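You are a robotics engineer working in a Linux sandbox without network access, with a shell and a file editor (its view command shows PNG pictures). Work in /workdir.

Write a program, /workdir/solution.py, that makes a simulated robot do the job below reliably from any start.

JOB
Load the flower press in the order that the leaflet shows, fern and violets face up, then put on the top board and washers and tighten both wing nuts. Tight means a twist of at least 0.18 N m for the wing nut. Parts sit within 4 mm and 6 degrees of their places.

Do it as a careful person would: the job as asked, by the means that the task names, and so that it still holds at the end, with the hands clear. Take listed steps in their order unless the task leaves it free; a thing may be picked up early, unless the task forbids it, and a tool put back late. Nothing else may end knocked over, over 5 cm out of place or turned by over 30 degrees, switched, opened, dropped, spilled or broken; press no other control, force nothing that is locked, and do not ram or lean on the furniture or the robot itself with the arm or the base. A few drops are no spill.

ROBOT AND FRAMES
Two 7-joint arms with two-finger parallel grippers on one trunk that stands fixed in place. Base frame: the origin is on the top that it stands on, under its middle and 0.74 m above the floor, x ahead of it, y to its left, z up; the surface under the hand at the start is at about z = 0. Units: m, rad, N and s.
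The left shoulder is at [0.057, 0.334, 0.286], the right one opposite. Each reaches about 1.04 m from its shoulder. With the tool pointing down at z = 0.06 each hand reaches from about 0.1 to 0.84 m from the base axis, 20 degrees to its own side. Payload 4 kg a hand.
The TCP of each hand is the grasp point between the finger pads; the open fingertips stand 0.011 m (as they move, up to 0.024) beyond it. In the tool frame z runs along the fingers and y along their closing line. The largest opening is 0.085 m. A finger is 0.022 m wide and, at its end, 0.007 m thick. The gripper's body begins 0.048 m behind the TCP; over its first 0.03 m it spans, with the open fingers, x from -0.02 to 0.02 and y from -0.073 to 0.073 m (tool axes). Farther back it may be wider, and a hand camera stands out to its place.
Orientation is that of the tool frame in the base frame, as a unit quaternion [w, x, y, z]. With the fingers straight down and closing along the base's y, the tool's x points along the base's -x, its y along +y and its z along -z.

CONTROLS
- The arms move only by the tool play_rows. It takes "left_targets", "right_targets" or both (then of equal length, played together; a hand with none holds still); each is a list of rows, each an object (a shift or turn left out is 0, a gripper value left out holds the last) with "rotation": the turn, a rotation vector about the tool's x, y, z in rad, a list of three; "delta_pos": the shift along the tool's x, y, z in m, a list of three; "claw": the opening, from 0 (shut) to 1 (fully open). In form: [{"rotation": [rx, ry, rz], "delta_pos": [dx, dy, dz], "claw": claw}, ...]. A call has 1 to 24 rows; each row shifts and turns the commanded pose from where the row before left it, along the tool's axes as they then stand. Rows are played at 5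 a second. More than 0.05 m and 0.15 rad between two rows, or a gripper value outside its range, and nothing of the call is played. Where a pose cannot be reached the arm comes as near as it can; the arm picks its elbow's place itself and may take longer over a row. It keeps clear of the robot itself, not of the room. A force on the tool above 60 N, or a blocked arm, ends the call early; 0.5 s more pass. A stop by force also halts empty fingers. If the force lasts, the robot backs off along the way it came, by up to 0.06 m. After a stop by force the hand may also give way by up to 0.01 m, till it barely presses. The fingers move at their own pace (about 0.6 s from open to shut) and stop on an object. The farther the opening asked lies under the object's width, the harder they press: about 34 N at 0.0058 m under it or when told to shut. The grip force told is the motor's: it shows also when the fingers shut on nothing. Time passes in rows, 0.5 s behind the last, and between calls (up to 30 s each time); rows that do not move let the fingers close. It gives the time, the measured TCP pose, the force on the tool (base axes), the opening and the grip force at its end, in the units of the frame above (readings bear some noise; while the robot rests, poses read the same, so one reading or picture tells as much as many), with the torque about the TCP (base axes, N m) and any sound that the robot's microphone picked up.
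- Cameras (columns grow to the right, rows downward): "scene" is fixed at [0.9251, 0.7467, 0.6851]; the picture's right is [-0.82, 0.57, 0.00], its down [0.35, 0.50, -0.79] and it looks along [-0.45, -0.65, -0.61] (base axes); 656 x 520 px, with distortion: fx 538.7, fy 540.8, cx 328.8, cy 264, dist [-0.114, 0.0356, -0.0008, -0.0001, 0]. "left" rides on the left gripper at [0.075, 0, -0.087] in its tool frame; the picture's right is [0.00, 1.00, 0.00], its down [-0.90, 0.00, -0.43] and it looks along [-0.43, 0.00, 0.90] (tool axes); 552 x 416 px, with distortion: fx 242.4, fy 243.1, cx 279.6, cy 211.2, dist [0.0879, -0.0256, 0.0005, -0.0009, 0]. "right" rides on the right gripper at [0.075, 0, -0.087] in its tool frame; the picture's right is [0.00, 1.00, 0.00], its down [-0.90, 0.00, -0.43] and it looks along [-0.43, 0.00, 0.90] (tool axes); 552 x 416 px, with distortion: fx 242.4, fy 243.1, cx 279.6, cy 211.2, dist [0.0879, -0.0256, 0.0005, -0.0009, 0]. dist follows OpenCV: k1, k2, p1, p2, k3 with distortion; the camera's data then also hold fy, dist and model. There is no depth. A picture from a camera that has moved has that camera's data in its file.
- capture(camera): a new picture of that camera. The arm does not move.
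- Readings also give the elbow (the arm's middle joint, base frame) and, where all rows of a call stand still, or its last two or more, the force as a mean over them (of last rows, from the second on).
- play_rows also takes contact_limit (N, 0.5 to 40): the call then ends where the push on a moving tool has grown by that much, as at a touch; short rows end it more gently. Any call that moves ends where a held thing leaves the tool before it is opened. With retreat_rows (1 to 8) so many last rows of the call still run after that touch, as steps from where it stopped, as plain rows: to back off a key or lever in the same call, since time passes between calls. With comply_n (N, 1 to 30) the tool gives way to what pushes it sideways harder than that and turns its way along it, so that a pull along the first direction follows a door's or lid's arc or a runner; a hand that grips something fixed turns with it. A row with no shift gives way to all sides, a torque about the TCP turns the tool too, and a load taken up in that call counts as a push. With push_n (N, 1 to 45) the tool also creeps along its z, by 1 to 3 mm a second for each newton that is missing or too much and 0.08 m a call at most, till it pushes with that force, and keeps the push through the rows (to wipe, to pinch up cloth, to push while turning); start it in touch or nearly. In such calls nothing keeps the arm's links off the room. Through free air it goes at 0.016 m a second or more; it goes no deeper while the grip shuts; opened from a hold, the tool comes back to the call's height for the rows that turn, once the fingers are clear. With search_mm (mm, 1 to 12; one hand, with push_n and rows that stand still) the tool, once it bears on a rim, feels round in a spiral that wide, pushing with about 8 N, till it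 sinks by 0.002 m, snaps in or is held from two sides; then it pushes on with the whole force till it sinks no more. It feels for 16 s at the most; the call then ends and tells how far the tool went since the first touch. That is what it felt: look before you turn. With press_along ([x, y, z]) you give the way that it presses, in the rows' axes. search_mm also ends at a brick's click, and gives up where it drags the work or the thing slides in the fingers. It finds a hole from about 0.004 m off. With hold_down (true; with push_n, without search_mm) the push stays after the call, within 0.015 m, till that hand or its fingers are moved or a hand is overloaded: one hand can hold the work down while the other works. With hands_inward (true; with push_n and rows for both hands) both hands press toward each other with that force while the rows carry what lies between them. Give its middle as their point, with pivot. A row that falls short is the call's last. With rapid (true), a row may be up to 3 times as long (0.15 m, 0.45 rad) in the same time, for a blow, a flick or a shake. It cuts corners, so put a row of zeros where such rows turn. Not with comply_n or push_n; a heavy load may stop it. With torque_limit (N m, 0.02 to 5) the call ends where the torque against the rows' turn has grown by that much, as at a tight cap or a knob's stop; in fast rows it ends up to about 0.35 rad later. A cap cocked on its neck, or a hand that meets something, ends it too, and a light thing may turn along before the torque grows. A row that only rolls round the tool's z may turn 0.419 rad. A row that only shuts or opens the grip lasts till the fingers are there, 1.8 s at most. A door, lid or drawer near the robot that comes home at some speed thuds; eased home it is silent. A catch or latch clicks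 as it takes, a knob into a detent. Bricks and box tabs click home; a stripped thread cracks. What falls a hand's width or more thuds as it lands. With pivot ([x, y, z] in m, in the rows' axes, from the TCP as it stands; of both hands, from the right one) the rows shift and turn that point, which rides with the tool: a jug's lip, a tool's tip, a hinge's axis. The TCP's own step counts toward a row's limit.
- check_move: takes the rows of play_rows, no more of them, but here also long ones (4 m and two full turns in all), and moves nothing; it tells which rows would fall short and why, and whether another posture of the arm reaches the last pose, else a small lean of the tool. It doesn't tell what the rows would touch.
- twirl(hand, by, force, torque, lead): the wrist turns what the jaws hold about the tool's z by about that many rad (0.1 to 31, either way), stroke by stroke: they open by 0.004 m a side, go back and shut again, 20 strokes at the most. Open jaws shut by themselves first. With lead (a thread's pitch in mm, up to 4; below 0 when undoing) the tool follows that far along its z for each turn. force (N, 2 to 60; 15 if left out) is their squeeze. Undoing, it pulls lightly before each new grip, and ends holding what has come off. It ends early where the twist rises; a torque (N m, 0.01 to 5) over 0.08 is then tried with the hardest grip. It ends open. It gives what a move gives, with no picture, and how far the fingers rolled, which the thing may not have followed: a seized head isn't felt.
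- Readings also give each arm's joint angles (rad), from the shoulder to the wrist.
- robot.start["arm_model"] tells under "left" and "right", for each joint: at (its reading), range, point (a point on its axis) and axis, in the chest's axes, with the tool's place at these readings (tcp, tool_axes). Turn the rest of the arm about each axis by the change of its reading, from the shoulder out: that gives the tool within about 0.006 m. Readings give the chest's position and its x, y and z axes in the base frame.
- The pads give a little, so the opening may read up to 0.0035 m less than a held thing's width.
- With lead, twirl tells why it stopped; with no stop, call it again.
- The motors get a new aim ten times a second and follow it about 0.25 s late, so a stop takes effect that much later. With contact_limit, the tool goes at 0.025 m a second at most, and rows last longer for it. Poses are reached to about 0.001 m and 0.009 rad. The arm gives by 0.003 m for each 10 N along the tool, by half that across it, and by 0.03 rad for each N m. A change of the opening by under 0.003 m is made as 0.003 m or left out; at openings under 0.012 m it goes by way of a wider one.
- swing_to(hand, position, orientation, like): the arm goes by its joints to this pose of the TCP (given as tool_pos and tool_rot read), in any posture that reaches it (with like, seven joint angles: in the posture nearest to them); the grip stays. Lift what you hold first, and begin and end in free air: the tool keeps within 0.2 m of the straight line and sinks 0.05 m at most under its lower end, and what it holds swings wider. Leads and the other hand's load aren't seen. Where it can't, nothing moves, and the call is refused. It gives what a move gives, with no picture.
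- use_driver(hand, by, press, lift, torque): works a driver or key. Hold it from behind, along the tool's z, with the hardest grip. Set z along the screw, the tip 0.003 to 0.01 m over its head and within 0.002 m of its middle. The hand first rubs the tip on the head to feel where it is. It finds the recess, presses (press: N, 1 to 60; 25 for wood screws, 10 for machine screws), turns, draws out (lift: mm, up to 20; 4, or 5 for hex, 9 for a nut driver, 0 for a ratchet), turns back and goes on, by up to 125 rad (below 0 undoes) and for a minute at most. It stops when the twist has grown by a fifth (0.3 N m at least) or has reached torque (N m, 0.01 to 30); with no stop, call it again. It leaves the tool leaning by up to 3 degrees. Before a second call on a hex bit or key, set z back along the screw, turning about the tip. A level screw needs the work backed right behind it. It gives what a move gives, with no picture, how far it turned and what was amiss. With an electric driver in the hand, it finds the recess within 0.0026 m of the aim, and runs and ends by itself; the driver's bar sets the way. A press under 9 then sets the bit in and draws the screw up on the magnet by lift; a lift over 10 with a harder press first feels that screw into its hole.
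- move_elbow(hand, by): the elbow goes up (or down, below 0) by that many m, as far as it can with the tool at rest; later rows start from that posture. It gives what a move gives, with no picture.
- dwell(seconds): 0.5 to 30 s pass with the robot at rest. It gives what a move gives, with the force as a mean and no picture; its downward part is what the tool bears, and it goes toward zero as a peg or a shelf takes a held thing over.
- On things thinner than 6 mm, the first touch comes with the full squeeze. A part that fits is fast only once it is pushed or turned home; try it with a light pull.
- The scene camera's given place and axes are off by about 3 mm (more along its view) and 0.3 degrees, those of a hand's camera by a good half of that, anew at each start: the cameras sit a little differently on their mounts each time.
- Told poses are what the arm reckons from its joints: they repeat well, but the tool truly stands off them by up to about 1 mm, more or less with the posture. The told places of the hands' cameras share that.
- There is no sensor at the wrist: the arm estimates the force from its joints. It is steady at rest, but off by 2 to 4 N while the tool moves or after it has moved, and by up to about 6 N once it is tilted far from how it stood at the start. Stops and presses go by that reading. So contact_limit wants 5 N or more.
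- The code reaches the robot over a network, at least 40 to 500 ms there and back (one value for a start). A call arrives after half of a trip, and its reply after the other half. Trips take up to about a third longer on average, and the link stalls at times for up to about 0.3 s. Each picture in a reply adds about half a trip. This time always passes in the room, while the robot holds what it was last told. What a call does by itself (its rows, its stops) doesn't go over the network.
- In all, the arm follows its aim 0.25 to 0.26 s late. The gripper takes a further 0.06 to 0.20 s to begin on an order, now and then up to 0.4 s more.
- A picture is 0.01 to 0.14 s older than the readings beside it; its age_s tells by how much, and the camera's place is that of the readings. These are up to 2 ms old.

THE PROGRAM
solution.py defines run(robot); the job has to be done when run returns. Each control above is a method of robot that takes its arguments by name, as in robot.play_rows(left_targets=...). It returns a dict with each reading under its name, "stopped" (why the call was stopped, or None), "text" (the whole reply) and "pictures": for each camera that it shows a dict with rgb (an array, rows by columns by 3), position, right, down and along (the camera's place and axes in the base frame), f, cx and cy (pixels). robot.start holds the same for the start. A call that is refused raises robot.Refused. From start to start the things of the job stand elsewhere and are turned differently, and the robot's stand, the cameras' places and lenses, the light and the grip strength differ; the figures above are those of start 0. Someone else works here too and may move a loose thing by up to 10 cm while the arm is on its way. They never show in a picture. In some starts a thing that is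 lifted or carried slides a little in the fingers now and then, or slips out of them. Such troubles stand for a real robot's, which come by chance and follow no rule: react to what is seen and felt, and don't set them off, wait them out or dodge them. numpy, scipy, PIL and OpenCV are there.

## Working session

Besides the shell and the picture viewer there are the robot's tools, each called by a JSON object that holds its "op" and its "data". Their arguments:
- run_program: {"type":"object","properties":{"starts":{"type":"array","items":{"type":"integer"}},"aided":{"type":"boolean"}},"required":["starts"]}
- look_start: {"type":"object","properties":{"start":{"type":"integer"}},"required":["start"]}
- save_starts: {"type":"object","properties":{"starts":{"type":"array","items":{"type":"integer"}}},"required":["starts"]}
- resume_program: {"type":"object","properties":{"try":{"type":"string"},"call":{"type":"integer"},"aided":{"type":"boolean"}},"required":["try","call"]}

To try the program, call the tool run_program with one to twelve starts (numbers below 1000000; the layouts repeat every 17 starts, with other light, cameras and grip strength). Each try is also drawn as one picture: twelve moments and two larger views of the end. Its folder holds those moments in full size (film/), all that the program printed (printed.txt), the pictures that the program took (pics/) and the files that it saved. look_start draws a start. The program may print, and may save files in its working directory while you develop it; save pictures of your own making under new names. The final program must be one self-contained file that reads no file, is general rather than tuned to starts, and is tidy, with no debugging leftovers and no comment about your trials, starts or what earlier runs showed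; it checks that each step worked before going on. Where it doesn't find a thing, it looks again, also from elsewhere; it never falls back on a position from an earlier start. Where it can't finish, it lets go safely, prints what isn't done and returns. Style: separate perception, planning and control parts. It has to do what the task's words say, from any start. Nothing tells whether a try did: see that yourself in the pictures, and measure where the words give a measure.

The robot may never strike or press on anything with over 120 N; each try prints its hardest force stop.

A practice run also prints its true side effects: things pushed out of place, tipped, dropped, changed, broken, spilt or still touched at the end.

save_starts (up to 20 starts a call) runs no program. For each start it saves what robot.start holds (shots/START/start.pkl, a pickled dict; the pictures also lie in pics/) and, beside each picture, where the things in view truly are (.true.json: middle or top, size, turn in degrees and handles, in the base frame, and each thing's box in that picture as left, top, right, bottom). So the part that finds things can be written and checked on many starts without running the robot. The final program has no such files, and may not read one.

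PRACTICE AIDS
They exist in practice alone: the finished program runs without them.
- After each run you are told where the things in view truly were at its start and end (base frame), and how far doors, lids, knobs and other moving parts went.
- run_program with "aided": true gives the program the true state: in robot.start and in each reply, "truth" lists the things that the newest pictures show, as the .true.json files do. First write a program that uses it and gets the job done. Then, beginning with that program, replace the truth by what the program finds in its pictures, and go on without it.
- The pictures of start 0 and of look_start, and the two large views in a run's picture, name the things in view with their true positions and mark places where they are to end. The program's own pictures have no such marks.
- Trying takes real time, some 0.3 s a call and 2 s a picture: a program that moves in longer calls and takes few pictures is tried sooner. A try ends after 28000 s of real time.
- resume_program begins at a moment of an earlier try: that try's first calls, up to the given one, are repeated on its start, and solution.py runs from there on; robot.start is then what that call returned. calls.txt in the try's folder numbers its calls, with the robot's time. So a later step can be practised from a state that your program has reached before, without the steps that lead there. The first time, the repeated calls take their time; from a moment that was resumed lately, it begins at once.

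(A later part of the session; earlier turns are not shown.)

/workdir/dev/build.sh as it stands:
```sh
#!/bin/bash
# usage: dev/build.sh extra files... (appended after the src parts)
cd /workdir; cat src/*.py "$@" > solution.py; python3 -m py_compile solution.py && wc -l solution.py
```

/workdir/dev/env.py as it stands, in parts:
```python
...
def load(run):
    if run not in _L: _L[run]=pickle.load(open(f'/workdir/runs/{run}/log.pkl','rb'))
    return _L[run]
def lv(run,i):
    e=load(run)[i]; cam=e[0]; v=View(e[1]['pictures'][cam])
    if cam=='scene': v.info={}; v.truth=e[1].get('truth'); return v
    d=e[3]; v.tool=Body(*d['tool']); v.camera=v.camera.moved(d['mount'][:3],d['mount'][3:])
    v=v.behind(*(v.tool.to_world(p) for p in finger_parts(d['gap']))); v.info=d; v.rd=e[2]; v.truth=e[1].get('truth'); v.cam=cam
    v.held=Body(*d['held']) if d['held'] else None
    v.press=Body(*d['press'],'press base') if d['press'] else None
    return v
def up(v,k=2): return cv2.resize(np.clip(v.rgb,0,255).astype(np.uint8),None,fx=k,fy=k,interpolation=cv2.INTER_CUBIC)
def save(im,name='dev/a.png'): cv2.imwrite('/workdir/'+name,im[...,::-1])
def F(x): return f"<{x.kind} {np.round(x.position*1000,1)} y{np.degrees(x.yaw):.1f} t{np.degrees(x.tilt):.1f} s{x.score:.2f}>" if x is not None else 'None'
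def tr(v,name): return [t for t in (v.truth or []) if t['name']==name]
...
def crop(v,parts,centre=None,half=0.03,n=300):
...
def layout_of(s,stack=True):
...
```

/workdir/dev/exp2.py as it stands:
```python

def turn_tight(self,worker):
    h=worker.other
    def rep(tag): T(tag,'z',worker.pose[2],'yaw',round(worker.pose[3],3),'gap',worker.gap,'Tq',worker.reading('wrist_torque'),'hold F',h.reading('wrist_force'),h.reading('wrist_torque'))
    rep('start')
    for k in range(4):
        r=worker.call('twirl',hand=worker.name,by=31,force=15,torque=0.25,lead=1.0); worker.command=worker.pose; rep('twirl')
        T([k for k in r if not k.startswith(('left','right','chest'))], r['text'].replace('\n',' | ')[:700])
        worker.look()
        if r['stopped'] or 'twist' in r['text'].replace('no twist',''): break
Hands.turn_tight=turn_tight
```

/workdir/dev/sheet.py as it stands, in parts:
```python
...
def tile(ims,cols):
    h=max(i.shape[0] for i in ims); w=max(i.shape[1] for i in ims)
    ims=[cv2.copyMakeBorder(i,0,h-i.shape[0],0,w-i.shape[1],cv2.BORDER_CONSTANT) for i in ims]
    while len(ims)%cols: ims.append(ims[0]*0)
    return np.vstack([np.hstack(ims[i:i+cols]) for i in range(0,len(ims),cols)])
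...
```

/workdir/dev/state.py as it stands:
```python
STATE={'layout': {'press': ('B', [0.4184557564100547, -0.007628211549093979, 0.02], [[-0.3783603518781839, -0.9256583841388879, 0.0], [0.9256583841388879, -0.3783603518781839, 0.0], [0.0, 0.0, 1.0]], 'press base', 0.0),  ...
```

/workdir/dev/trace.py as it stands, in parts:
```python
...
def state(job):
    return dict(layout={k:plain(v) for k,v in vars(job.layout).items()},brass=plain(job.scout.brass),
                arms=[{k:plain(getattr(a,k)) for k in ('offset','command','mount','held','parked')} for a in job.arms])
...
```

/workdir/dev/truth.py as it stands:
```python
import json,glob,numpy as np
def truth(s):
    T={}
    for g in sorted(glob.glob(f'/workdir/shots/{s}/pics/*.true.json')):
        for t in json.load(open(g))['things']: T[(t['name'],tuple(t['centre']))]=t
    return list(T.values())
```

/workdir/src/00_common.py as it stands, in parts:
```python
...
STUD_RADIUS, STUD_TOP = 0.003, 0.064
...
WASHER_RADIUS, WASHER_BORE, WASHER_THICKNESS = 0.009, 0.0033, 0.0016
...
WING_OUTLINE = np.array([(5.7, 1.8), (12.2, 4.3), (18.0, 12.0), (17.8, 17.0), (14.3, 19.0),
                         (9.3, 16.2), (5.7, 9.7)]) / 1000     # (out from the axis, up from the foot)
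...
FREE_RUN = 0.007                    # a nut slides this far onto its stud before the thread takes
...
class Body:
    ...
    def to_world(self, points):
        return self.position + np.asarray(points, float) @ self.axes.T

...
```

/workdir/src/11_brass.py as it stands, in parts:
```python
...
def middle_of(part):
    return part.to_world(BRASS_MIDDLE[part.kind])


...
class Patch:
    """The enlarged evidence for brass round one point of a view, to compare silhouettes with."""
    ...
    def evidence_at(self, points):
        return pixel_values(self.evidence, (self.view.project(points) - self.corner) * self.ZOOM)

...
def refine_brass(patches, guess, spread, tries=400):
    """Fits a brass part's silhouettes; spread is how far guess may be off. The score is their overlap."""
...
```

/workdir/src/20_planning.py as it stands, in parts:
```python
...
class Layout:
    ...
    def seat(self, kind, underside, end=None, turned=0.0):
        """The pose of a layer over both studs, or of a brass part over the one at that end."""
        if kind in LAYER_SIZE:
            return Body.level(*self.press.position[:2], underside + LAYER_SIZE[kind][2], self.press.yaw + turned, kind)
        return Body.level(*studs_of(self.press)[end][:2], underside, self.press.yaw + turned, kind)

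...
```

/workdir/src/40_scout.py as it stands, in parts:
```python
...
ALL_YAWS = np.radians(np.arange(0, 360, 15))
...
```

```bash
cd /workdir && dev/build.sh dev/trace.py dev/exp2.py dev/state.py dev/exp3.py && ls runs/ && grep -n "" runs/014_start5/calls.txt | sed -n '215,222p;470,480p' | cut -c1-160; cat shots/0/pics/*scene.true.json | head -60
```

```text
2176 solution.py
002_start1
003_start0
005_start0
006_start0
007_start0
008_start0
009_start0
010_start13
010_start15
010_start2
010_start5
010_start8
010_start9
011_start0
011_start3
011_start5
011_start8
012_start0
012_start3
012_start5
012_start8
013_start0
013_start3
013_start5
013_start8
014_start0
014_start3
014_start5
014_start8
015_start2
015_start3
015_start8
015_start9
016_start0
016_start10
016_start2
016_start3
215:215 323.4 s play_rows
216:216 324.5 s play_rows
217:217 325.8 s play_rows
218:218 326.1 s capture
219:219 326.8 s check_move
220:220 330.0 s play_rows
221:221 330.4 s capture
222:222 331.2 s check_move
470:470 614.7 s play_rows
471:471 615.7 s play_rows
472:472 617.0 s play_rows
473:473 617.3 s capture
474:474 618.0 s check_move
475:475 619.5 s play_rows
476:476 620.0 s capture
477:477 620.9 s check_move
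478:478 622.0 s play_rows
479:479 622.4 s capture
480:480 623.4 s check_move
{"time_s": 0.0, "things": [{"name": "press base", "centre": [0.45, 0.08, 0.032], "size": [0.196, 0.076, 0.063], "yaw": 90.0, "tilt": 0, "foot_top_z": [0.0, 0.063], "box": [295, 241, 384, 319]}, {"name": "vent card", "centre": [0.584, -0.146, 0.016], "size": [0.172, 0.05, 0.003], "yaw": 92.0, "tilt": 0, "foot_top_z": [0.014, 0.017], "box": [197, 224, 256, 271]}, {"name": "fern blotter", "centre": [0.439, 0.335, 0.015], "size": [0.172, 0.05, 0.002], "yaw": 97.0, "tilt": 0, "foot_top_z": [0.014, 0.016], "box": [384, 322, 482, 395]}, {"name": "cover blotter", "centre": [0.42, -0.152, 0.015], "size": [0.172, 0.05, 0.002], "yaw": 92.0, "tilt": 0, "foot_top_z": [0.014, 0.016], "box": [260, 202, 320, 242]}, {"name": "vent card", "centre": [0.338, -0.156, 0.016], "size": [0.172, 0.05, 0.003], "yaw": 92.0, "tilt": 0, "foot_top_z": [0.014, 0.017], "box": [289, 190, 350, 229]}, {"name": "violet blotter", "centre": [0.502, -0.149, 0.015], "size": [0.172, 0.05, 0.002], "yaw": 92.0, "tilt": 0, "foot_top_z": [0.014, 0.016], "box": [230, 212, 289, 256]}, {"name": "cover blotter", "centre": [0.601, 0.356, 0.015], "size": [0.172, 0.05, 0.002], "yaw": 97.0, "tilt": 0, "foot_top_z": [0.014, 0.016], "box": [312, 370, 415, 458]}, {"name": "vent card", "centre": [0.52, 0.345, 0.016], "size": [0.172, 0.05, 0.003], "yaw": 97.0, "tilt": 0, "foot_top_z": [0.014, 0.017], "box": [349, 345, 450, 425]}, {"name": "top board", "centre": [0.357, 0.324, 0.02], "size": [0.196, 0.054, 0.012], "yaw": 97.0, "tilt": 0, "foot_top_z": [0.014, 0.026], "box": [408, 295, 518, 373]}, {"name": "washer", "centre": [0.426, -0.286, 0.015], "size": [0.018, 0.018, 0.002], "yaw": 92.0, "tilt": 0, "foot_top_z": [0.014, 0.016], "box": [255, 195, 263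, 199]}, {"name": "washer", "centre": [0.422, 0.468, 0.015], "size": [0.018, 0.018, 0.002], "yaw": 97.0, "tilt": 0, "foot_top_z": [0.014, 0.016], "box": [491, 399, 503, 409]}, {"name": "wing nut", "centre": [0.496, -0.302, 0.013], "size": [0.036, 0.014, 0.019], "yaw": 64.0, "tilt": 90, "foot_top_z": [0.006, 0.02], "box": [226, 199, 234, 208]}, {"name": "wing nut", "centre": [0.502, 0.478, 0.016], "size": [0.036, 0.014, 0.019], "yaw": -173.0, "tilt": 0, "foot_top_z": [0.006, 0.025], "box": [457, 424, 475, 442]}, {"name": "left sheet rack", "centre": [0.462, -0.177, 0.009], "size": [0.26, 0.316, 0.018], "yaw": 92.0, "tilt": 0, "foot_top_z": [0.0, 0.018], "box": [181, 183, 358, 283]}, {"name": "right sheet rack", "centre": [0.476, 0.366, 0.009], "size": [0.26, 0.316, 0.018], "yaw": 97.0, "tilt": 0, "foot_top_z": [0.0, 0.018], "box": [300, 311, 548, 501]}, {"name": "flower press leaflet", "centre": [0.175, -0.016, 0.133], "size": [0.42, 0.193, 0.265], "yaw": 92.0, "tilt": 0, "foot_top_z": [0.0, 0.265], "box": [324, 77, 522, 281]}]}
```

{"op": "resume_program", "data": {"try": "014_start5", "call": 218, "aided": true}}

```text
start 5: the program ran to its end; ended at 384 s after 42 calls; force stops 0; side effects: flower press leaflet is still touched; picture: runs/017_start5/film.png
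truly, at the start (base frame, m): press base middle [0.418, -0.006, 0.032], turned 112.0 degrees; vent card middle [0.353, -0.261, 0.016], turned 43.0 degrees; fern blotter middle [0.599, 0.203, 0.015], turned 48.0 degrees; cover blotter middle [0.242, -0.141, 0.015], turned 43.0 degrees; vent card middle [0.186, -0.08, 0.016], turned 43.0 degrees; violet blotter middle [0.298, -0.201, 0.015], turned 43.0 degrees; cover blotter middle [0.722, 0.094, 0.015], turned 48.0 degrees; vent card middle [0.66, 0.149, 0.016], turned 48.0 degrees; top board middle [0.538, 0.258, 0.02], turned 48.0 degrees; washer middle [0.144, -0.233, 0.015], turned 43.0 degrees; washer middle [0.689, 0.303, 0.015], turned 48.0 degrees; wing nut middle [0.199, -0.291, 0.016], turned 133.0 degrees; wing nut middle [0.749, 0.249, 0.016], turned 138.0 degrees; right sheet rack middle [0.647, 0.195, 0.009], turned 48.0 degrees; flower press leaflet middle [0.227, 0.2, 0.133], turned 42.0 degrees; left sheet rack middle [0.251, -0.188, 0.009], turned 43.0 degrees
truly, at the end (base frame, m): press base middle [0.418, -0.006, 0.032], turned 112.0 degrees; vent card middle [0.419, -0.006, 0.035], turned 112.0 degrees; fern blotter middle [0.42, -0.005, 0.024], turned -68.0 degrees; cover blotter middle [0.419, -0.006, 0.026], turned 112.0 degrees; vent card middle [0.419, -0.006, 0.021], turned 112.0 degrees; violet blotter middle [0.419, -0.006, 0.031], turned 112.0 degrees; cover blotter middle [0.419, -0.006, 0.032], turned 112.0 degrees; vent card middle [0.42, -0.006, 0.028], turned -68.0 degrees; top board middle [0.419, -0.006, 0.042], turned -68.0 degrees; washer middle [0.392, 0.061, 0.049], turned 0.0 degrees; washer middle [0.689, 0.303, 0.015], turned 48.0 degrees; wing nut middle [0.199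, -0.291, 0.016], turned 133.0 degrees; wing nut middle [0.749, 0.249, 0.016], turned 138.0 degrees; flower press leaflet middle [0.165, 0.24, 0.143], turned 26.0 degrees; left sheet rack middle [0.251, -0.188, 0.009], turned 43.0 degrees
Trouble: the left arm was stopped: it fell short.
Trouble: the left arm was stopped: it fell short.
Trouble: the left arm was stopped: it fell short.
                                                            ~~~~~~~~^^^^^^^^^^^^^^
  File "solution.py", line 2022, in persist
    raise Trouble("it did not work")
<run_path>.Trouble: it did not work

robot time 384.1 cpu 3 pics 10
```

```bash
cd /workdir && grep -n "^ *[0-9.]* survey\|calibrate" runs/014_start5/trace.txt | cut -c1-400; cat runs/017_start5/trace.txt | cut -c1-260 | head -40; cat dev/env.py
```

```text
1:  12.9 survey  -> (vent card,fern blotter,cover blotter,vent card,violet blotter,cover blotter,vent card,top board) (<leaflet [291.8 131.4   0. ] y42.3 t60.0 s0.89>,<press base [422.1  -3.7  20. ] y112.0 t0.0 s0.98>,<rack [ 256.3 -183.7    6. ] y43.0 t0.0 s0.66>,<rack [648.6 195.2   6. ] y-131.9 t0.0 s0.50>)8
3:  27.5 calibrate left -> None [-0.8 -0.6  0.9  0.1 -0.3 -0.1]
5:  44.6 calibrate right -> None [-0.5  0.8 -5.1  0.8 -0.3 -0. ]
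 329.6 begin  -> Opt(left [651.5 232.2 254.8][180.   25.2   0. ] c3) 
 329.6 note_brass V0 -> (<wing nut [910.8 107.9   3.5] y0.0 t0.0 s0.72>,<washer [893.2 457.7  11.2] y0.0 t0.0 s0.46>,<wing nut [751.8 248.8   3.5] y0.0 t0.0 s1.00>) 
 335.1 begin  -> Opt(left [ 241.3 -206.6  254.6][210.   11.5   0. ] c2) 
 335.1 note_brass V1 -> (<washer [136.  132.2  11.2] y0.0 t0.0 s0.99>,<wing nut [ 198.5 -291.2    3.5] y0.0 t0.0 s1.00>,<washer [ 143.1 -232.4   11.2] y0.0 t0.0 s1.00>) 
 335.1 @call 6 put_on_stud washer set()
 339.8 begin  -> Opt(left [  82.5 -197.4   97. ][150.   0.   0.] c0) 
 341.9 measure_brass left <washer [ 143.1 -232.4   11.2] y0.0 t0.0 s1.00> [ 143.1 -232.4   92. ][150.   0.   0.] -> <washer [ 144.5 -233.3   14.2] y-0.0 t0.0 s0.90> 
 345.0 settle left [ 144.5 -233.3   55.8][150.   0.  -0.] -> None err [-0.4 -0.2 -0.6][0.1 0.  0. ]
 346.9 lower left [ 144.5 -233.3   33.8][150.   0.  -0.] -> -0.0006 err [ 0.   0.5 -0.6][ 0.1 -0.1  0.1] F[1.0, -1.2, 0.0]
 349.6 close_on left Grasp([ 144.5 -233.3   33.8][150.   0.  -0.] feel=False c0) -> None gap 0.0164 F 43.8 J [ 1.4  0.9 -0.1  1.4  0.1  0.9 -1. ]
 351.6 lift  -> None <washer [ 0.1  0.  19.4] y-180.0 t179.6 s0.90>
 354.5 begin  -> Opt(left [418.5  -7.6 115. ][112.2   0.    0. ] c0) 
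 354.5 watch_held left -> (V4,0.0009) <washer [-0.5  0.4 19. ] y180.0 t179.2 s0.97> p0.3
 354.5 measure_press V4 -> True <press base [418.5  -7.8  20. ] y112.3 t0.0 s1.00>
 356.9 watch_held left -> (V5,0.0001) <washer [-0.5  0.5 19. ] y180.0 t179.1 s0.95> p0.3
 356.9 pinpoint_stud V5 1 False -> <stud [391.   58.6  64. ] y112.3 t0.0 s0.92> <press base [418.3  -8.   20. ] y112.3 t0.0 s1.00>
 359.4 watch_held left -> (V6,0.0002) <washer [-0.5  0.3 19. ] y180.0 t179.2 s0.91> p0.3
 361.0 settle left [393.3  59.9  88. ][112.3   0.3   0.3] -> None err [0.4 0.  0.9][0.1 0.2 0. ]
 362.9 lower left [393.3  59.9  72.9][112.3   0.3   0.3] -> 0.0096 err [ 0.4 -0.7  9.6][-0.3 -0.1 -0. ] F[0.2, -1.3, 0.2]
 362.9     play_rows stopped in row 2 (left hand): it sank and bears again, or is held from two sides; the commanded pose is now the measured one 
 367.6 feel_round left -> None [392.1  60.1  73. ][112.    0.3   0.4] F[-0.1, -0.3, 0.9]
 367.6 watch_held left -> (V7,0.0002) <washer [-0.5  0.5 19. ] y180.0 t180.0 s0.73> p0.3
 372.1 seen_on_stud V8 washer 1 -> <washer [392.4  59.8  50.3] y112.3 t0.0 s0.70> 
 372.1 put_on_stud False washer set() -> None ======
 372.1 @call 33 put_on_stud washer {1}
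 375.4 !! begin  Trouble the left arm was stopped: it fell short
 375.4 !! put_on_stud False washer {1} Trouble the left arm was stopped: it fell short
 378.9 !! begin  Trouble the left arm was stopped: it fell short
 378.9 !! put_on_stud True washer {1} Trouble the left arm was stopped: it fell short
 380.4 begin  -> Opt(left [420.3  -6.5 115. ][112.3   0.    0. ] c0) 
 380.4 measure_press V9 -> True <press base [418.8  -6.8  20. ] y111.8 t0.0 s1.00>
 380.4 seen_on_stud V9 washer 0 -> None 
 384.1 !! begin  Trouble the left arm was stopped: it fell short
 384.1 !! put_on_stud True washer {1} Trouble the left arm was stopped: it fell short
Traceback (most recent call last):
  File "solution.py", line 2134, in run
    try: (G.get('main') or _run)(Spy(robot))
         ~~~~~~~~~~~~~~~~~~~~~~~^^^^^^^^^^^^
  File "solution.py", line 2176, in <lambda>
    G['main']=lambda robot:(main_resume if robot.start['time_s']>1 else main_right)(robot)
import glob,sys,pickle,time
sys.path.insert(0,'/workdir/dev')
exec(''.join(open(f).read() for f in sorted(glob.glob('/workdir/src/*.py'))))
from sheet import tile
from truth import truth
np.set_printoptions(precision=2,suppress=True,linewidth=200)
def hand_view(pic,gap=0.085):
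    v=View(pic); v.gap=gap
    m=Body(CAMERA_OFFSET,np.column_stack([[0,1,0],unit(np.array([-0.9017,0,-0.4324])),unit(np.array([-0.4324,0,0.9017]))]))
    ax=v.camera.axes@m.axes.T; v.tool=Body(v.camera.position-ax@CAMERA_OFFSET,ax); return v
def draw_box(im,view,b,col=(0,255,0),k=1):
    pts,_=box_outline(b.kind,b.to_local(view.eye))
    for p in view.project(b.to_world(pts)): cv2.circle(im,tuple(((p+0.5)*k-0.5).round().astype(int).tolist()),1,col,-1)
_L={}
def load(run):
    if run not in _L: _L[run]=pickle.load(open(f'/workdir/runs/{run}/log.pkl','rb'))
    return _L[run]
def lv(run,i):
    e=load(run)[i]; cam=e[0]; v=View(e[1]['pictures'][cam])
    if cam=='scene': v.info={}; v.truth=e[1].get('truth'); return v
    d=e[3]; v.tool=Body(*d['tool']); v.camera=v.camera.moved(d['mount'][:3],d['mount'][3:])
    v=v.behind(*(v.tool.to_world(p) for p in finger_parts(d['gap']))); v.info=d; v.rd=e[2]; v.truth=e[1].get('truth'); v.cam=cam
    v.held=Body(*d['held']) if d['held'] else None
    v.press=Body(*d['press'],'press base') if d['press'] else None
    return v
def up(v,k=2): return cv2.resize(np.clip(v.rgb,0,255).astype(np.uint8),None,fx=k,fy=k,interpolation=cv2.INTER_CUBIC)
def save(im,name='dev/a.png'): cv2.imwrite('/workdir/'+name,im[...,::-1])
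def F(x): return f"<{x.kind} {np.round(x.position*1000,1)} y{np.degrees(x.yaw):.1f} t{np.degrees(x.tilt):.1f} s{x.score:.2f}>" if x is not None else 'None'
def tr(v,name): return [t for t in (v.truth or []) if t['name']==name]
def show_edges(v,body,reach=0.006,k=2):
    im=up(v,k); im[cv2.resize(v.hidden,im.shape[1::-1],interpolation=cv2.INTER_NEAREST)>0,2]=200
    e=find_edges(v,body,reach); draw_box(im,v,body,k=k)
    if e:
        for p,w in zip(e.pixels,e.weights): cv2.circle(im,tuple(((p+0.5)*k-0.5).round().astype(int).tolist()),2,(255,int(255*(1-w)),0),-1)
    return im
def crop(v,parts,centre=None,half=0.03,n=300):
    c=v.project(centre if centre is not None else middle_of(parts[0])); s=v.pixel_size(centre if centre is not None else middle_of(parts[0])); z=n/(2*half/s)
    pix=c+ (np.stack(np.meshgrid(*[np.arange(n)]*2),-1)-n/2)/z
    im=cv2.remap(np.clip(v.rgb,0,255).astype(np.uint8),pix[...,0].astype(np.float32),pix[...,1].astype(np.float32),cv2.INTER_CUBIC)
    im=np.clip(255*(im/255.)**0.7,0,255).astype(np.uint8)
    for part,col in zip(parts,[(0,255,0),(0,255,255),(255,0,255)]):
        for piece in BRASS_SHAPES[part.kind]:
            q=((v.project(part.to_world(piece))-c)*z+n/2).astype(np.float32)
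            cv2.polylines(im,[np.int32(cv2.convexHull(q)*16)],True,col,1,cv2.LINE_AA,4)
    return im
def layout_of(s,stack=True):
    T=truth(s); L=Layout()
    t=[t for t in T if 'base' in t['name']][0]; L.press=Body.level(*t['centre'][:2],0.02,np.radians(t['yaw']),'press base')
    st=pickle.load(open(f'/workdir/shots/{s}/start.pkl','rb')); v=View(st['pictures']['scene']); L.leaflet=find_leaflet(v)
    for t in T:
        if 'rack' in t['name']:
            r=Body.level(*t['centre'][:2],RACK_SIZE[2],np.radians(t['yaw']),'rack')
            if sum(r.to_local(q['centre'])[0] for q in T if q['name'] in LAYER_SIZE and np.linalg.norm(r.position-q['centre'])<0.17)<0: r.axes=r.axes@turn_z(np.pi)
            L.racks.append(r)
    if stack: L.stack=['vent card','fern blotter','cover blotter','vent card','violet blotter','cover blotter','vent card','top board']
    return L
```

```bash
cd /workdir && python3 - <<'E'
import numpy as np
exec(open('dev/state.py').read())
a=np.radians(42.3); x=np.array([np.cos(a),np.sin(a),0]); y=np.array([-np.sin(a)*.5,np.cos(a)*.5,np.sqrt(3)/2]); z=np.cross(x,y)
STATE['layout']['leaflet']=('B',[0.2918,0.1314,0.0],np.column_stack([x,y,z]).tolist(),'leaflet',0.89)
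STATE['arms'][1]['mount']=('A',[-0.0005,0.0008,-0.0051,0.0008,-0.0003,0.0])
open('dev/state.py','w').write('\nSTATE='+repr(STATE)+'\n')
E
dev/build.sh dev/trace.py dev/exp2.py dev/state.py dev/exp3.py
```

```text
2176 solution.py
```

{"op": "resume_program", "data": {"try": "014_start5", "call": 218, "aided": true}}

```text
start 5: the program ran to its end; ended at 815 s after 216 calls; force stops 0; side effects: flower top is still touched; picture: runs/018_start5/film.png
truly, at the start (base frame, m): press base middle [0.418, -0.006, 0.032], turned 112.0 degrees; vent card middle [0.353, -0.261, 0.016], turned 43.0 degrees; fern blotter middle [0.599, 0.203, 0.015], turned 48.0 degrees; cover blotter middle [0.242, -0.141, 0.015], turned 43.0 degrees; vent card middle [0.186, -0.08, 0.016], turned 43.0 degrees; violet blotter middle [0.298, -0.201, 0.015], turned 43.0 degrees; cover blotter middle [0.722, 0.094, 0.015], turned 48.0 degrees; vent card middle [0.66, 0.149, 0.016], turned 48.0 degrees; top board middle [0.538, 0.258, 0.02], turned 48.0 degrees; washer middle [0.144, -0.233, 0.015], turned 43.0 degrees; washer middle [0.689, 0.303, 0.015], turned 48.0 degrees; wing nut middle [0.199, -0.291, 0.016], turned 133.0 degrees; wing nut middle [0.749, 0.249, 0.016], turned 138.0 degrees; right sheet rack middle [0.647, 0.195, 0.009], turned 48.0 degrees; flower press leaflet middle [0.227, 0.2, 0.133], turned 42.0 degrees; left sheet rack middle [0.251, -0.188, 0.009], turned 43.0 degrees
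truly, at the end (base frame, m): press base middle [0.419, -0.009, 0.032], turned 109.0 degrees; vent card middle [0.419, -0.009, 0.035], turned 109.0 degrees; fern blotter middle [0.42, -0.008, 0.024], turned -71.0 degrees; cover blotter middle [0.419, -0.009, 0.026], turned 110.0 degrees; vent card middle [0.42, -0.009, 0.022], turned 109.0 degrees; violet blotter middle [0.419, -0.009, 0.031], turned 110.0 degrees; cover blotter middle [0.419, -0.009, 0.033], turned 110.0 degrees; vent card middle [0.42, -0.009, 0.028], turned -71.0 degrees; top board middle [0.419, -0.008, 0.043], turned -70.0 degrees; washer middle [0.395, 0.059, 0.05], turned -2.0 degrees; washer middle [0.443, -0.076, 0.05], turned -47.0 degrees; wing nut middle [0.395, 0.059, 0.066], turned -160.0 degrees; wing nut middle [0.443, -0.076, 0.06], turned 60.0 degrees; flower press leaflet middle [0.227, 0.2, 0.133], turned 42.0 degrees; left sheet rack middle [0.251, -0.188, 0.009], turned 43.0 degrees; right sheet rack middle [0.647, 0.195, 0.009], turned 48.0 degrees
Trouble: the wing nut is not on its stud.
Trouble: the wing nut is not on its stud.
Trouble: the wing nut is not on its stud.
                                                            ~~~~~~~~^^^^^^^^^^^^^^
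  File "solution.py", line 2022, in persist
    raise Trouble("it did not work")
<run_path>.Trouble: it did not work

robot time 814.1 cpu 11 pics 45
```

```bash
cd /workdir && cat runs/018_start5/trace.txt | cut -c1-900 | sed -n '16,200p' | grep -v "watch_held\|settle\|measure_brass\|begin"
```

```text
 357.4 pinpoint_stud V5 1 False -> <stud [390.8  58.9  64. ] y112.3 t0.0 s0.93> <press base [418.1  -7.7  20. ] y112.3 t0.0 s1.00>
 362.7 lower left [393.2  60.6  73.2][112.3   0.2  -0.2] -> 0.0097 err [ 0.5 -0.3  9.7][ 0.1  0.1 -0. ] F[0.6, -1.1, 0.8]
 362.7     play_rows stopped in row 2 (left hand): it sank and bears again, or is held from two sides; the commanded pose is now the measured one 
 368.8 feel_round left -> None [390.9  60.6  72.5][112.4   0.2  -0.1] F[-1.3, -1.8, 0.3]
 373.1 seen_on_stud V8 washer 1 -> <washer [391.5  60.   50.9] y112.3 t0.0 s0.70> 
 373.1 put_on_stud False washer set() -> None ======
 373.1 @call 33 put_on_stud washer {1}
 387.3 lower left [689.7 301.5  33.8][-150.1    0.    -0. ] -> -0.0004 err [ 0.2  0.7 -0.4][ 0.1 -0.1 -0.1] F[1.1, -1.0, 1.5]
 390.1 close_on left Grasp([689.7 301.5  33.8][-150.1    0.    -0. ] feel=False c0) -> None gap 0.0164 F 44.1 J [ 0.1  1.   0.1  1.1 -0.1  1.  -0.5]
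 391.4 lift  -> None <washer [-0.5  0.  19.8] y-180.0 t179.5 s0.91>
 395.9 measure_press V11 -> True <press base [418.2  -7.1  20. ] y112.4 t0.0 s1.00>
 398.1 pinpoint_stud V12 0 False -> <stud [445.6 -73.7  64. ] y112.4 t0.0 s0.92> <press base [418.2  -7.1  20. ] y112.4 t0.0 s1.00>
 403.6 lower left [444.3 -75.   73.2][112.4   0.2   0.4] -> 0.0099 err [ 0.6 -0.4  9.9][0.  0.1 0.1] F[1.2, -1.1, 1.4]
 403.6     play_rows stopped in row 2 (left hand): it sank and bears again, or is held from two sides; the commanded pose is now the measured one 
 409.4 feel_round left -> None [444.5 -76.8  73. ][112.3  -0.1   0.5] F[0.0, -0.6, 0.7]
 413.7 seen_on_stud V15 washer 0 -> <washer [443.9 -75.4  45.1] y112.4 t0.0 s0.71> 
 413.7 put_on_stud False washer {1} -> None ======
 413.7 @call 62 put_on_stud wing nut set()
 430.6 lower left [ 201.  -289.7   34.2][42.8 10.  -0. ] -> 0.0003 err [-0.1 -0.1  0.3][ 0.1  0.1 -0.1] F[-0.5, -1.6, 0.9]
 433.7 close_on left Grasp([ 201.  -289.7   34.2][42.8 10.  -0. ] feel=False c26) -> None gap 0.036 F 43.2 J [ 1.   1.1 -0.6  1.2  0.4  0.9  0.8]
 434.9 lift  -> None <wing nut [-3.   0.  28.5] y-89.9 t170.0 s0.66>
 438.4 measure_press V20 -> True <press base [418.6 -10.4  20. ] y111.4 t0.0 s0.92>
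 440.7 pinpoint_stud V21 1 True -> <washer [392.3  57.7  48.2] y111.4 t0.0 s0.93> <press base [418.5  -9.4  20. ] y111.4 t0.0 s0.92>
 448.1 lower left [393.1  58.6  83.8][111.4  10.    0. ] -> 0.0075 err [ 0.4 -0.6  7.5][0.2 0.1 0.2] F[-1.0, -0.9, 1.5]
 448.1     play_rows stopped in row 2 (left hand): it sank and bears again, or is held from two sides; the commanded pose is now the measured one 
 454.0 feel_round left -> None [392.3  60.4  84.6][111.6  10.1  -0.1] F[0.9, -0.9, -0.4]
 458.2 seen_on_stud V24 wing nut 1 -> <wing nut [393.1  56.9  59.3] y-157.1 t0.0 s0.77> 
 458.2 put_on_stud False wing nut set() -> None ======
 458.2 @call 96 put_on_stud wing nut {1}
 475.4 lower left [750.5 248.5  34.4][-131.2    0.    -0. ] -> 0.0001 err [0.6 0.3 0.1][ 0.1 -0.  -0.1] F[0.6, -0.8, 1.2]
 478.6 close_on left Grasp([750.5 248.5  34.4][-131.2    0.    -0. ] feel=False c0) -> None gap 0.036 F 43.5 J [ 0.2  1.2  0.3  0.7 -0.3  1.3 -0.9]
 479.9 lift  -> None <wing nut [-0.5 -0.  28.3] y-89.9 t179.9 s0.79>
 484.1 measure_press V29 -> True <press base [419.1  -9.9  20. ] y111.1 t0.0 s1.00>
 486.4 pinpoint_stud V30 0 True -> <washer [444.7 -76.6  48.2] y111.1 t0.0 s0.93> <press base [418.7  -9.5  20. ] y111.1 t0.0 s1.00>
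 491.5 lower left [443.3 -77.1  82.8][111.3  -0.   -0.1] -> 0.0085 err [ 0.2 -0.2  8.5][-0.2 -0.1  0.1] F[-0.1, -0.8, 1.4]
 491.5     play_rows stopped in row 2 (left hand): it sank and bears again, or is held from two sides; the commanded pose is now the measured one 
 496.7 feel_round left -> None [445.8 -76.7  84.5][111.1  -0.3  -0.1] F[0.9, -0.4, 1.2]
 501.0 seen_on_stud V33 wing nut 0 -> <wing nut [444.9 -75.7  55.9] y-159.6 t0.0 s0.71> 
 501.0 put_on_stud False wing nut {1} -> None ======
 501.0 @call 128 tighten 0
 503.2 measure_press V34 -> True <press base [419.2  -9.3  20. ] y111.4 t0.0 s1.00>
 510.0 lower left [386.3  75.1  54.6][111.4  28.    0. ] -> -0.0001 err [-0.2 -1.  -0.1][ 0.2 -0.1 -0.1] F[1.0, 0.1, 0.5]
 513.4 close_on left Grasp([386.3  75.1  54.6][111.4  28.    0. ] feel=False c2) -> None gap 0.0539 F 43.4 J [ 0.   0.7 -0.5  2.3  0.2 -0.1  0.6]
 517.4 seen_on_stud V35 wing nut 0 -> <wing nut [444.4 -75.6  57.6] y-158.2 t0.0 s0.74> 
 525.6 lower right [445.5 -76.4  88. ][-248.2    0.     0. ] -> -0.0005 err [-0.4  0.1 -0.5][-0.1  0.1 -0.1] F[1.5, 0.9, 1.9]
 528.7 close_on right Grasp([445.5 -76.4  88. ][-248.2    0.     0. ] feel=False c0) -> None gap 0.036 F 44.0 J [ 0.6  0.6  0.1  1.8 -0.1  0.8 -1.7]
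 528.7 start z 0.088225814777 yaw 1.949 gap 0.036 Tq [-0.13, 0.13, 0.26] hold F [1.0, -0.9, 0.4] [0.26, -0.13, 0.19]
 528.7     twirl None 
 591.5 twirl z 0.086525814777 yaw 0.032 gap 0.0536 Tq [-0.33, -0.1, 0.07] hold F [1.0, -1.0, 0.3] [0.32, -0.12, 0.23]
 591.5 ['stopped', 'text', 'time_s', 'fingers rolled', 'strokes', 'truth', 'pictures'] time_s: 591.5 | left_tool_pos: [0.3865, 0.0746, 0.0545] | left_tool_rot: [0.136, 0.8, -0.549, 0.199] | left_wrist_force: [1.0, -1.0, 0.3] | left_mean force: [1.03, -0.93, 0.58] | left_wrist_torque: [0.32, -0.12, 0.23] | left_finger_gap: 0.0539 | left_finger_force: 43.4 | left_joint angles: [0.017, 0.672, -0.532, 2.327, 0.185, -0.134, 0.623] | left_elbow: [0.3188, 0.3318, 0.6168] | right_tool_pos: [0.4446, -0.0769, 0.0865] | right_tool_rot: [-0.005, -0.016, 1.0, 0.001] | right_wrist_force: [-0.5, 1.7, 1.7] | right_mean force: [-0.56, 1.69, 1.73] | right_wrist_torque: [-0.33, -0.1, 0.07] | right_finger_gap: 0.0536 | right_finger_force: 0.2 | right_joint angles: [1.108, 0.763, 0.853, 1.782, -0.
 591.5     twirl None 
 652.2 twirl z 0.08471637109750002 yaw 0.034 gap 0.0536 Tq [-0.33, -0.02, 0.07] hold F [1.5, -1.8, 3.2] [0.23, -0.1, 0.17]
 652.2 ['stopped', 'text', 'time_s', 'fingers rolled', 'strokes', 'truth', 'pictures'] time_s: 652.2 | left_tool_pos: [0.3866, 0.0746, 0.0551] | left_tool_rot: [0.136, 0.8, -0.549, 0.199] | left_wrist_force: [1.5, -1.8, 3.2] | left_mean force: [1.58, -1.78, 3.17] | left_wrist_torque: [0.23, -0.1, 0.17] | left_finger_gap: 0.0539 | left_finger_force: 43.3 | left_joint angles: [0.016, 0.67, -0.534, 2.327, 0.187, -0.133, 0.621] | left_elbow: [0.3191, 0.332, 0.6179] | right_tool_pos: [0.4457, -0.0772, 0.0849] | right_tool_rot: [-0.004, -0.017, 1.0, 0.005] | right_wrist_force: [-0.4, 1.9, 3.2] | right_mean force: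 [-0.29, 1.75, 3.14] | right_wrist_torque: [-0.33, -0.02, 0.07] | right_finger_gap: 0.0536 | right_finger_force: 0.0 | right_joint angles: [1.103, 0.763, 0.848, 1.787, -0.71
 652.2     twirl the twist at the wrist rose to the torque asked for 
 716.5 twirl z 0.08277875059775 yaw 2.704 gap 0.0536 Tq [-0.12, 0.04, 0.02] hold F [0.1, -0.2, 3.7] [0.0, -0.29, 0.13]
 716.5 ['stopped', 'text', 'time_s', 'fingers rolled', 'strokes', 'truth', 'pictures'] time_s: 716.5 | left_tool_pos: [0.3865, 0.0747, 0.055] | left_tool_rot: [0.136, 0.8, -0.549, 0.199] | left_wrist_force: [0.1, -0.2, 3.7] | left_mean force: [0.12, -0.59, 2.98] | left_wrist_torque: [0.0, -0.29, 0.13] | left_finger_gap: 0.0539 | left_finger_force: 43.8 | left_joint angles: [0.016, 0.67, -0.534, 2.327, 0.187, -0.134, 0.621] | left_elbow: [0.3191, 0.332, 0.6179] | right_tool_pos: [0.4451, -0.0771, 0.083] | right_tool_rot: [-0.009, 0.976, -0.217, -0.003] | right_wrist_force: [0.1, 0.5, 1.7] | right_mean force: [0.18, 0.54, 1.75] | right_wrist_torque: [-0.12, 0.04, 0.02] | right_finger_gap: 0.0536 | right_finger_force: 0.1 | right_joint angles: [0.654, 0.628, 0.131, 1.784, -0.141,
 726.9 tighten False 0 -> None ======
 726.9 @call 161 tighten 1
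 735.6 measure_press V39 -> True <press base [417.4  -8.3  20. ] y110.8 t0.0 s1.00>
 745.3 lower right [450.1 -94.4  53.7][110.8 -35.    0. ] -> 0.0002 err [-0.7 -0.   0.2][-0.3 -0.1 -0. ] F[3.8, 1.4, 2.8]
 748.4 close_on right Grasp([450.1 -94.4  53.7][110.8 -35.    0. ] feel=False c2) -> None gap 0.0539 F 43.9 J [ 0.   0.8 -0.2  1.8 -0.7  0.8 -0.8]
 754.5 seen_on_stud V40 wing nut 1 -> None 
 754.5 !! tighten False 1 NotThere the wing nut is not on its stud
 765.9 measure_press V41 -> True <press base [417.   -8.7  20. ] y110.3 t0.0 s1.00>
 772.9 lower right [449.  -95.1  53.7][110.3 -35.    0. ] -> 0.0000 err [-0.1 -0.2  0. ][-0.2 -0.  -0.1] F[1.2, 3.1, 2.3]
 776.1 close_on right Grasp([449.  -95.1  53.7][110.3 -35.    0. ] feel=False c2) -> None gap 0.0539 F 43.8 J [-0.   0.8 -0.2  1.8 -0.6  0.8 -0.9]
 782.6 seen_on_stud V42 wing nut 1 -> None 
 782.6 !! tighten True 1 NotThere the wing nut is not on its stud
 795.5 measure_press V43 -> True <press base [416.9  -7.7  20. ] y110.0 t0.0 s1.00>
 804.4 lower right [448.4 -94.3  53.7][110. -35.   0.] -> -0.0001 err [-0.4  0.2 -0.1][-0.1 -0.1 -0.3] F[3.3, 2.5, 5.5]
 807.6 close_on right Grasp([448.4 -94.3  53.7][110. -35.   0.] feel=False c2) -> None gap 0.0539 F 43.7 J [-0.   0.8 -0.2  1.8 -0.6  0.8 -0.9]
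 814.1 seen_on_stud V44 wing nut 1 -> None 
 814.1 !! tighten True 1 NotThere the wing nut is not on its stud
Traceback (most recent call last):
  File "solution.py", line 2134, in run
    try: (G.get('main') or _run)(Spy(robot))
         ~~~~~~~~~~~~~~~~~~~~~~~^^^^^^^^^^^^
  File "solution.py", line 2176, in <lambda>
    G['main']=lambda robot:(main_resume if robot.start['time_s']>1 else main_right)(robot)
                           ~~~~~~~~~~~~~~~~~~~~~~~~~~~~~~~~~~~~~~~~~~~~~~~~~~~~~~~~^^^^^^^
  File "solution.py", line 2175, in main_resume
    job.do()
    ~~~~~~^^
  File "solution.py", line 2033, in do
    self.persist(self.tighten, end)
    ~~~~~~~~~~~~^^^^^^^^^^^^^^^^^^^
  File "solution.py", line 2125, in persist
    STATES[G.get('calls',0)]=state(self); T('@call',G.get('calls',0),step.__name__,*a); return _persist(self,step,*a)
                                                                                               ~~~~~~~~^^^^^^^^^^^^^^
  File "solution.py", line 2022, in persist
    raise Trouble("it did not work")
<run_path>.Trouble: it did not work
```

```bash
cd /workdir && ls runs/018_start5 && cat > dev/w1.py <<'E'
exec(open('dev/env.py').read())
run='018_start5'
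ims=[]
for i in (35,36,38,40,42,44):
    v=lv(run,i); print(i,v.cam,[(t['centre'],t['yaw'],t.get('foot_top_z'),{k:x for k,x in t.items() if k not in('centre','yaw','foot_top_z','name','size','box','tilt')}) for t in tr(v,'wing nut')])
    ims.append(up(v,1))
save(tile(ims,3))
for i in (36,37,38):
    e=load(run)[i]; print({k:e[2][k] for k in ('fingers rolled','strokes','stopped')})
E
python3 dev/w1.py
```

```text
calls.txt
film
film.png
log.pkl
pics
printed.txt
solution.py
states.pkl
trace.txt
35 right [([0.393, 0.059, 0.066], -157.0, [0.056, 0.075], {}), ([0.445, -0.075, 0.066], 20.0, [0.056, 0.075], {})]
36 right [([0.394, 0.058, 0.066], -158.0, [0.056, 0.075], {}), ([0.445, -0.077, 0.063], -89.0, [0.054, 0.073], {})]
38 right [([0.394, 0.058, 0.066], -158.0, [0.056, 0.075], {}), ([0.445, -0.077, 0.06], 62.0, [0.05, 0.069], {})]
40 left [([0.394, 0.058, 0.066], -159.0, [0.056, 0.075], {}), ([0.444, -0.077, 0.06], 61.0, [0.05, 0.069], {})]
42 left [([0.395, 0.059, 0.066], -159.0, [0.056, 0.075], {}), ([0.443, -0.076, 0.06], 61.0, [0.05, 0.069], {})]
44 left [([0.395, 0.059, 0.066], -160.0, [0.056, 0.075], {}), ([0.443, -0.076, 0.06], 60.0, [0.05, 0.069], {})]
{'fingers rolled': 14.486, 'strokes': 6, 'stopped': None}
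{'fingers rolled': 12.566, 'strokes': 5, 'stopped': None}
{'fingers rolled': 9.652, 'strokes': 6, 'stopped': 'the twist at the wrist rose to the torque asked for'}
```

View /workdir/dev/a.png

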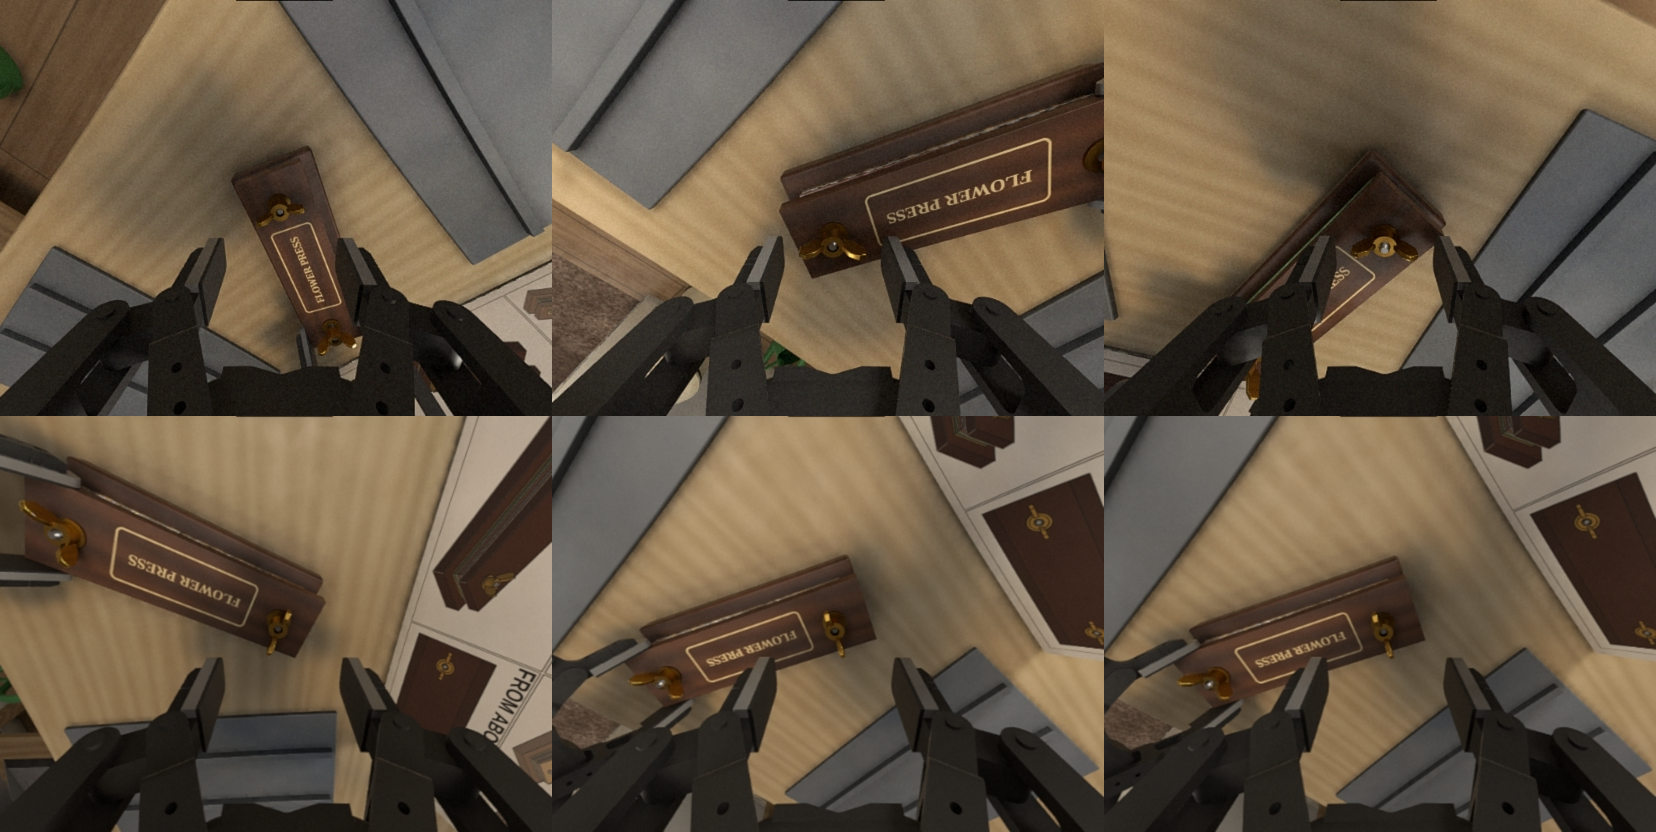

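```bash
cd /workdir && sed -n '/def measure_press/,/def note_stacked/p' src/40_scout.py; cat > dev/w1.py <<'E'
exec(open('dev/env.py').read())
run='018_start5'
L=layout_of(5)
ims=[]
for i,end in ((35,0),(40,1),(42,1),(44,1)):
    v=lv(run,i); L.press=v.press; kind='wing nut'
    guesses = [L.seat(kind, height, end, turned) for turned in ALL_YAWS[:12] for height in (STUD_TOP - FREE_RUN - 0.001, L.stack_top + WASHER_THICKNESS + 0.001)]
    patch = Patch(v, middle_of(guesses[0])); guess = max(guesses, key=patch.support)
    part = refine_brass([patch], guess, np.array([0.0005, 0.0005, 0.002, 0, 0, 0.2]))
    part2 = refine_brass([patch], guess, np.array([0.002, 0.002, 0.0, 0, 0, 0.2]))
    wings = part.to_world([[(side * out, 0, up) for out, up in (WING_OUTLINE[2:5] * 0.9)] for side in (1, -1)])
    print(F(guess),F(part),F(part2),patch.evidence_at(wings).mean(axis=1),F(v.press))
    ims+=[crop(v,[part,part2]),cv2.resize(np.dstack([(patch.evidence*127+128).astype(np.uint8)]*3),(300,300))]
save(tile(ims,4))
E
python3 dev/w1.py
```

```text
    def measure_press(self, view):
        """Updates the press's place from a view from above. Returns whether the view was good for that."""
        layout, before = self.layout, self.layout.press
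        closed = "top board" in layout.stack

        def fitted(guess):
            layout.press = Body.level(*guess.position, before.yaw + wrap(guess.yaw - before.yaw, np.pi), before.kind)
            covered = layout.nut_spaces() if closed else [corners_of(layout.top_of_press)] * bool(layout.stack)
            guess = Body(layout.press.position, layout.press.axes, "closed press" if closed else before.kind)
            press = fit_box([view.behind(*covered)], guess, LYING + [0, 0, 0.0005, 0, 0, 0], 0.006)
            layout.press = Body.level(*press.position[:2], BASE_SIZE[2], press.yaw, before.kind, press.score)
            return press.score > 0.6

        if fitted(before):
            return apart(layout.press, before) < 0.004 or fitted(layout.press)
        nearby = find_boxes(view, layout.leaflet, before.kind, BASE_SIZE[2], 2, map(material_of, layout.stack))
        if not any(apart(guess, before) < 0.14 and fitted(guess) for guess in nearby):
            layout.press = before
        return False

    def locate_press(self):
        """Measures the press with an empty hand's camera. Returns the last view."""
        layout = self.layout
        for _ in range(4):
            before = layout.press
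            view = begin(ranked([Option(arm, [press_lookout(before, before.yaw + turned)], gap=0.07)
                                 for arm in self.arms for turned in (0, np.pi)])).arm.look()
            if self.measure_press(view):
                return view
            if layout.press is before:
                self.search_press()
        raise Trouble("the press is not to be seen from close by")

    def note_stacked(self, view, kind):
<wing nut [445.5 -76.4  56. ] y-158.6 t0.0 s0.00> <wing nut [444.4 -75.6  57.6] y-158.2 t0.0 s0.74> <wing nut [444.  -74.9  56. ] y-158.3 t0.0 s0.75> [1.   0.98] <press base [419.2  -9.3  20. ] y111.4 t0.0 s0.00>
<wing nut [391.9  59.1  50.8] y-159.2 t0.0 s0.00> <wing nut [393.9  58.6  54.5] y-160.1 t0.0 s0.70> <wing nut [395.7  59.5  50.8] y-158.4 t0.0 s0.68> [0.7 0.9] <press base [417.4  -8.3  20. ] y110.8 t0.0 s0.00>
<wing nut [392.   58.8  56. ] y-159.7 t0.0 s0.00> <wing nut [392.5  59.3  60.4] y-160.3 t0.0 s0.73> <wing nut [394.9  59.3  56. ] y-158.6 t0.0 s0.72> [0.7  0.86] <press base [417.   -8.7  20. ] y110.3 t0.0 s0.00>
<wing nut [392.4  60.   56. ] y-160.0 t0.0 s0.00> <wing nut [393.   59.6  60.4] y-162.0 t0.0 s0.72> <wing nut [395.4  59.3  56. ] y-160.9 t0.0 s0.71> [0.68 0.9 ] <press base [416.9  -7.7  20. ] y110.0 t0.0 s0.00>
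```

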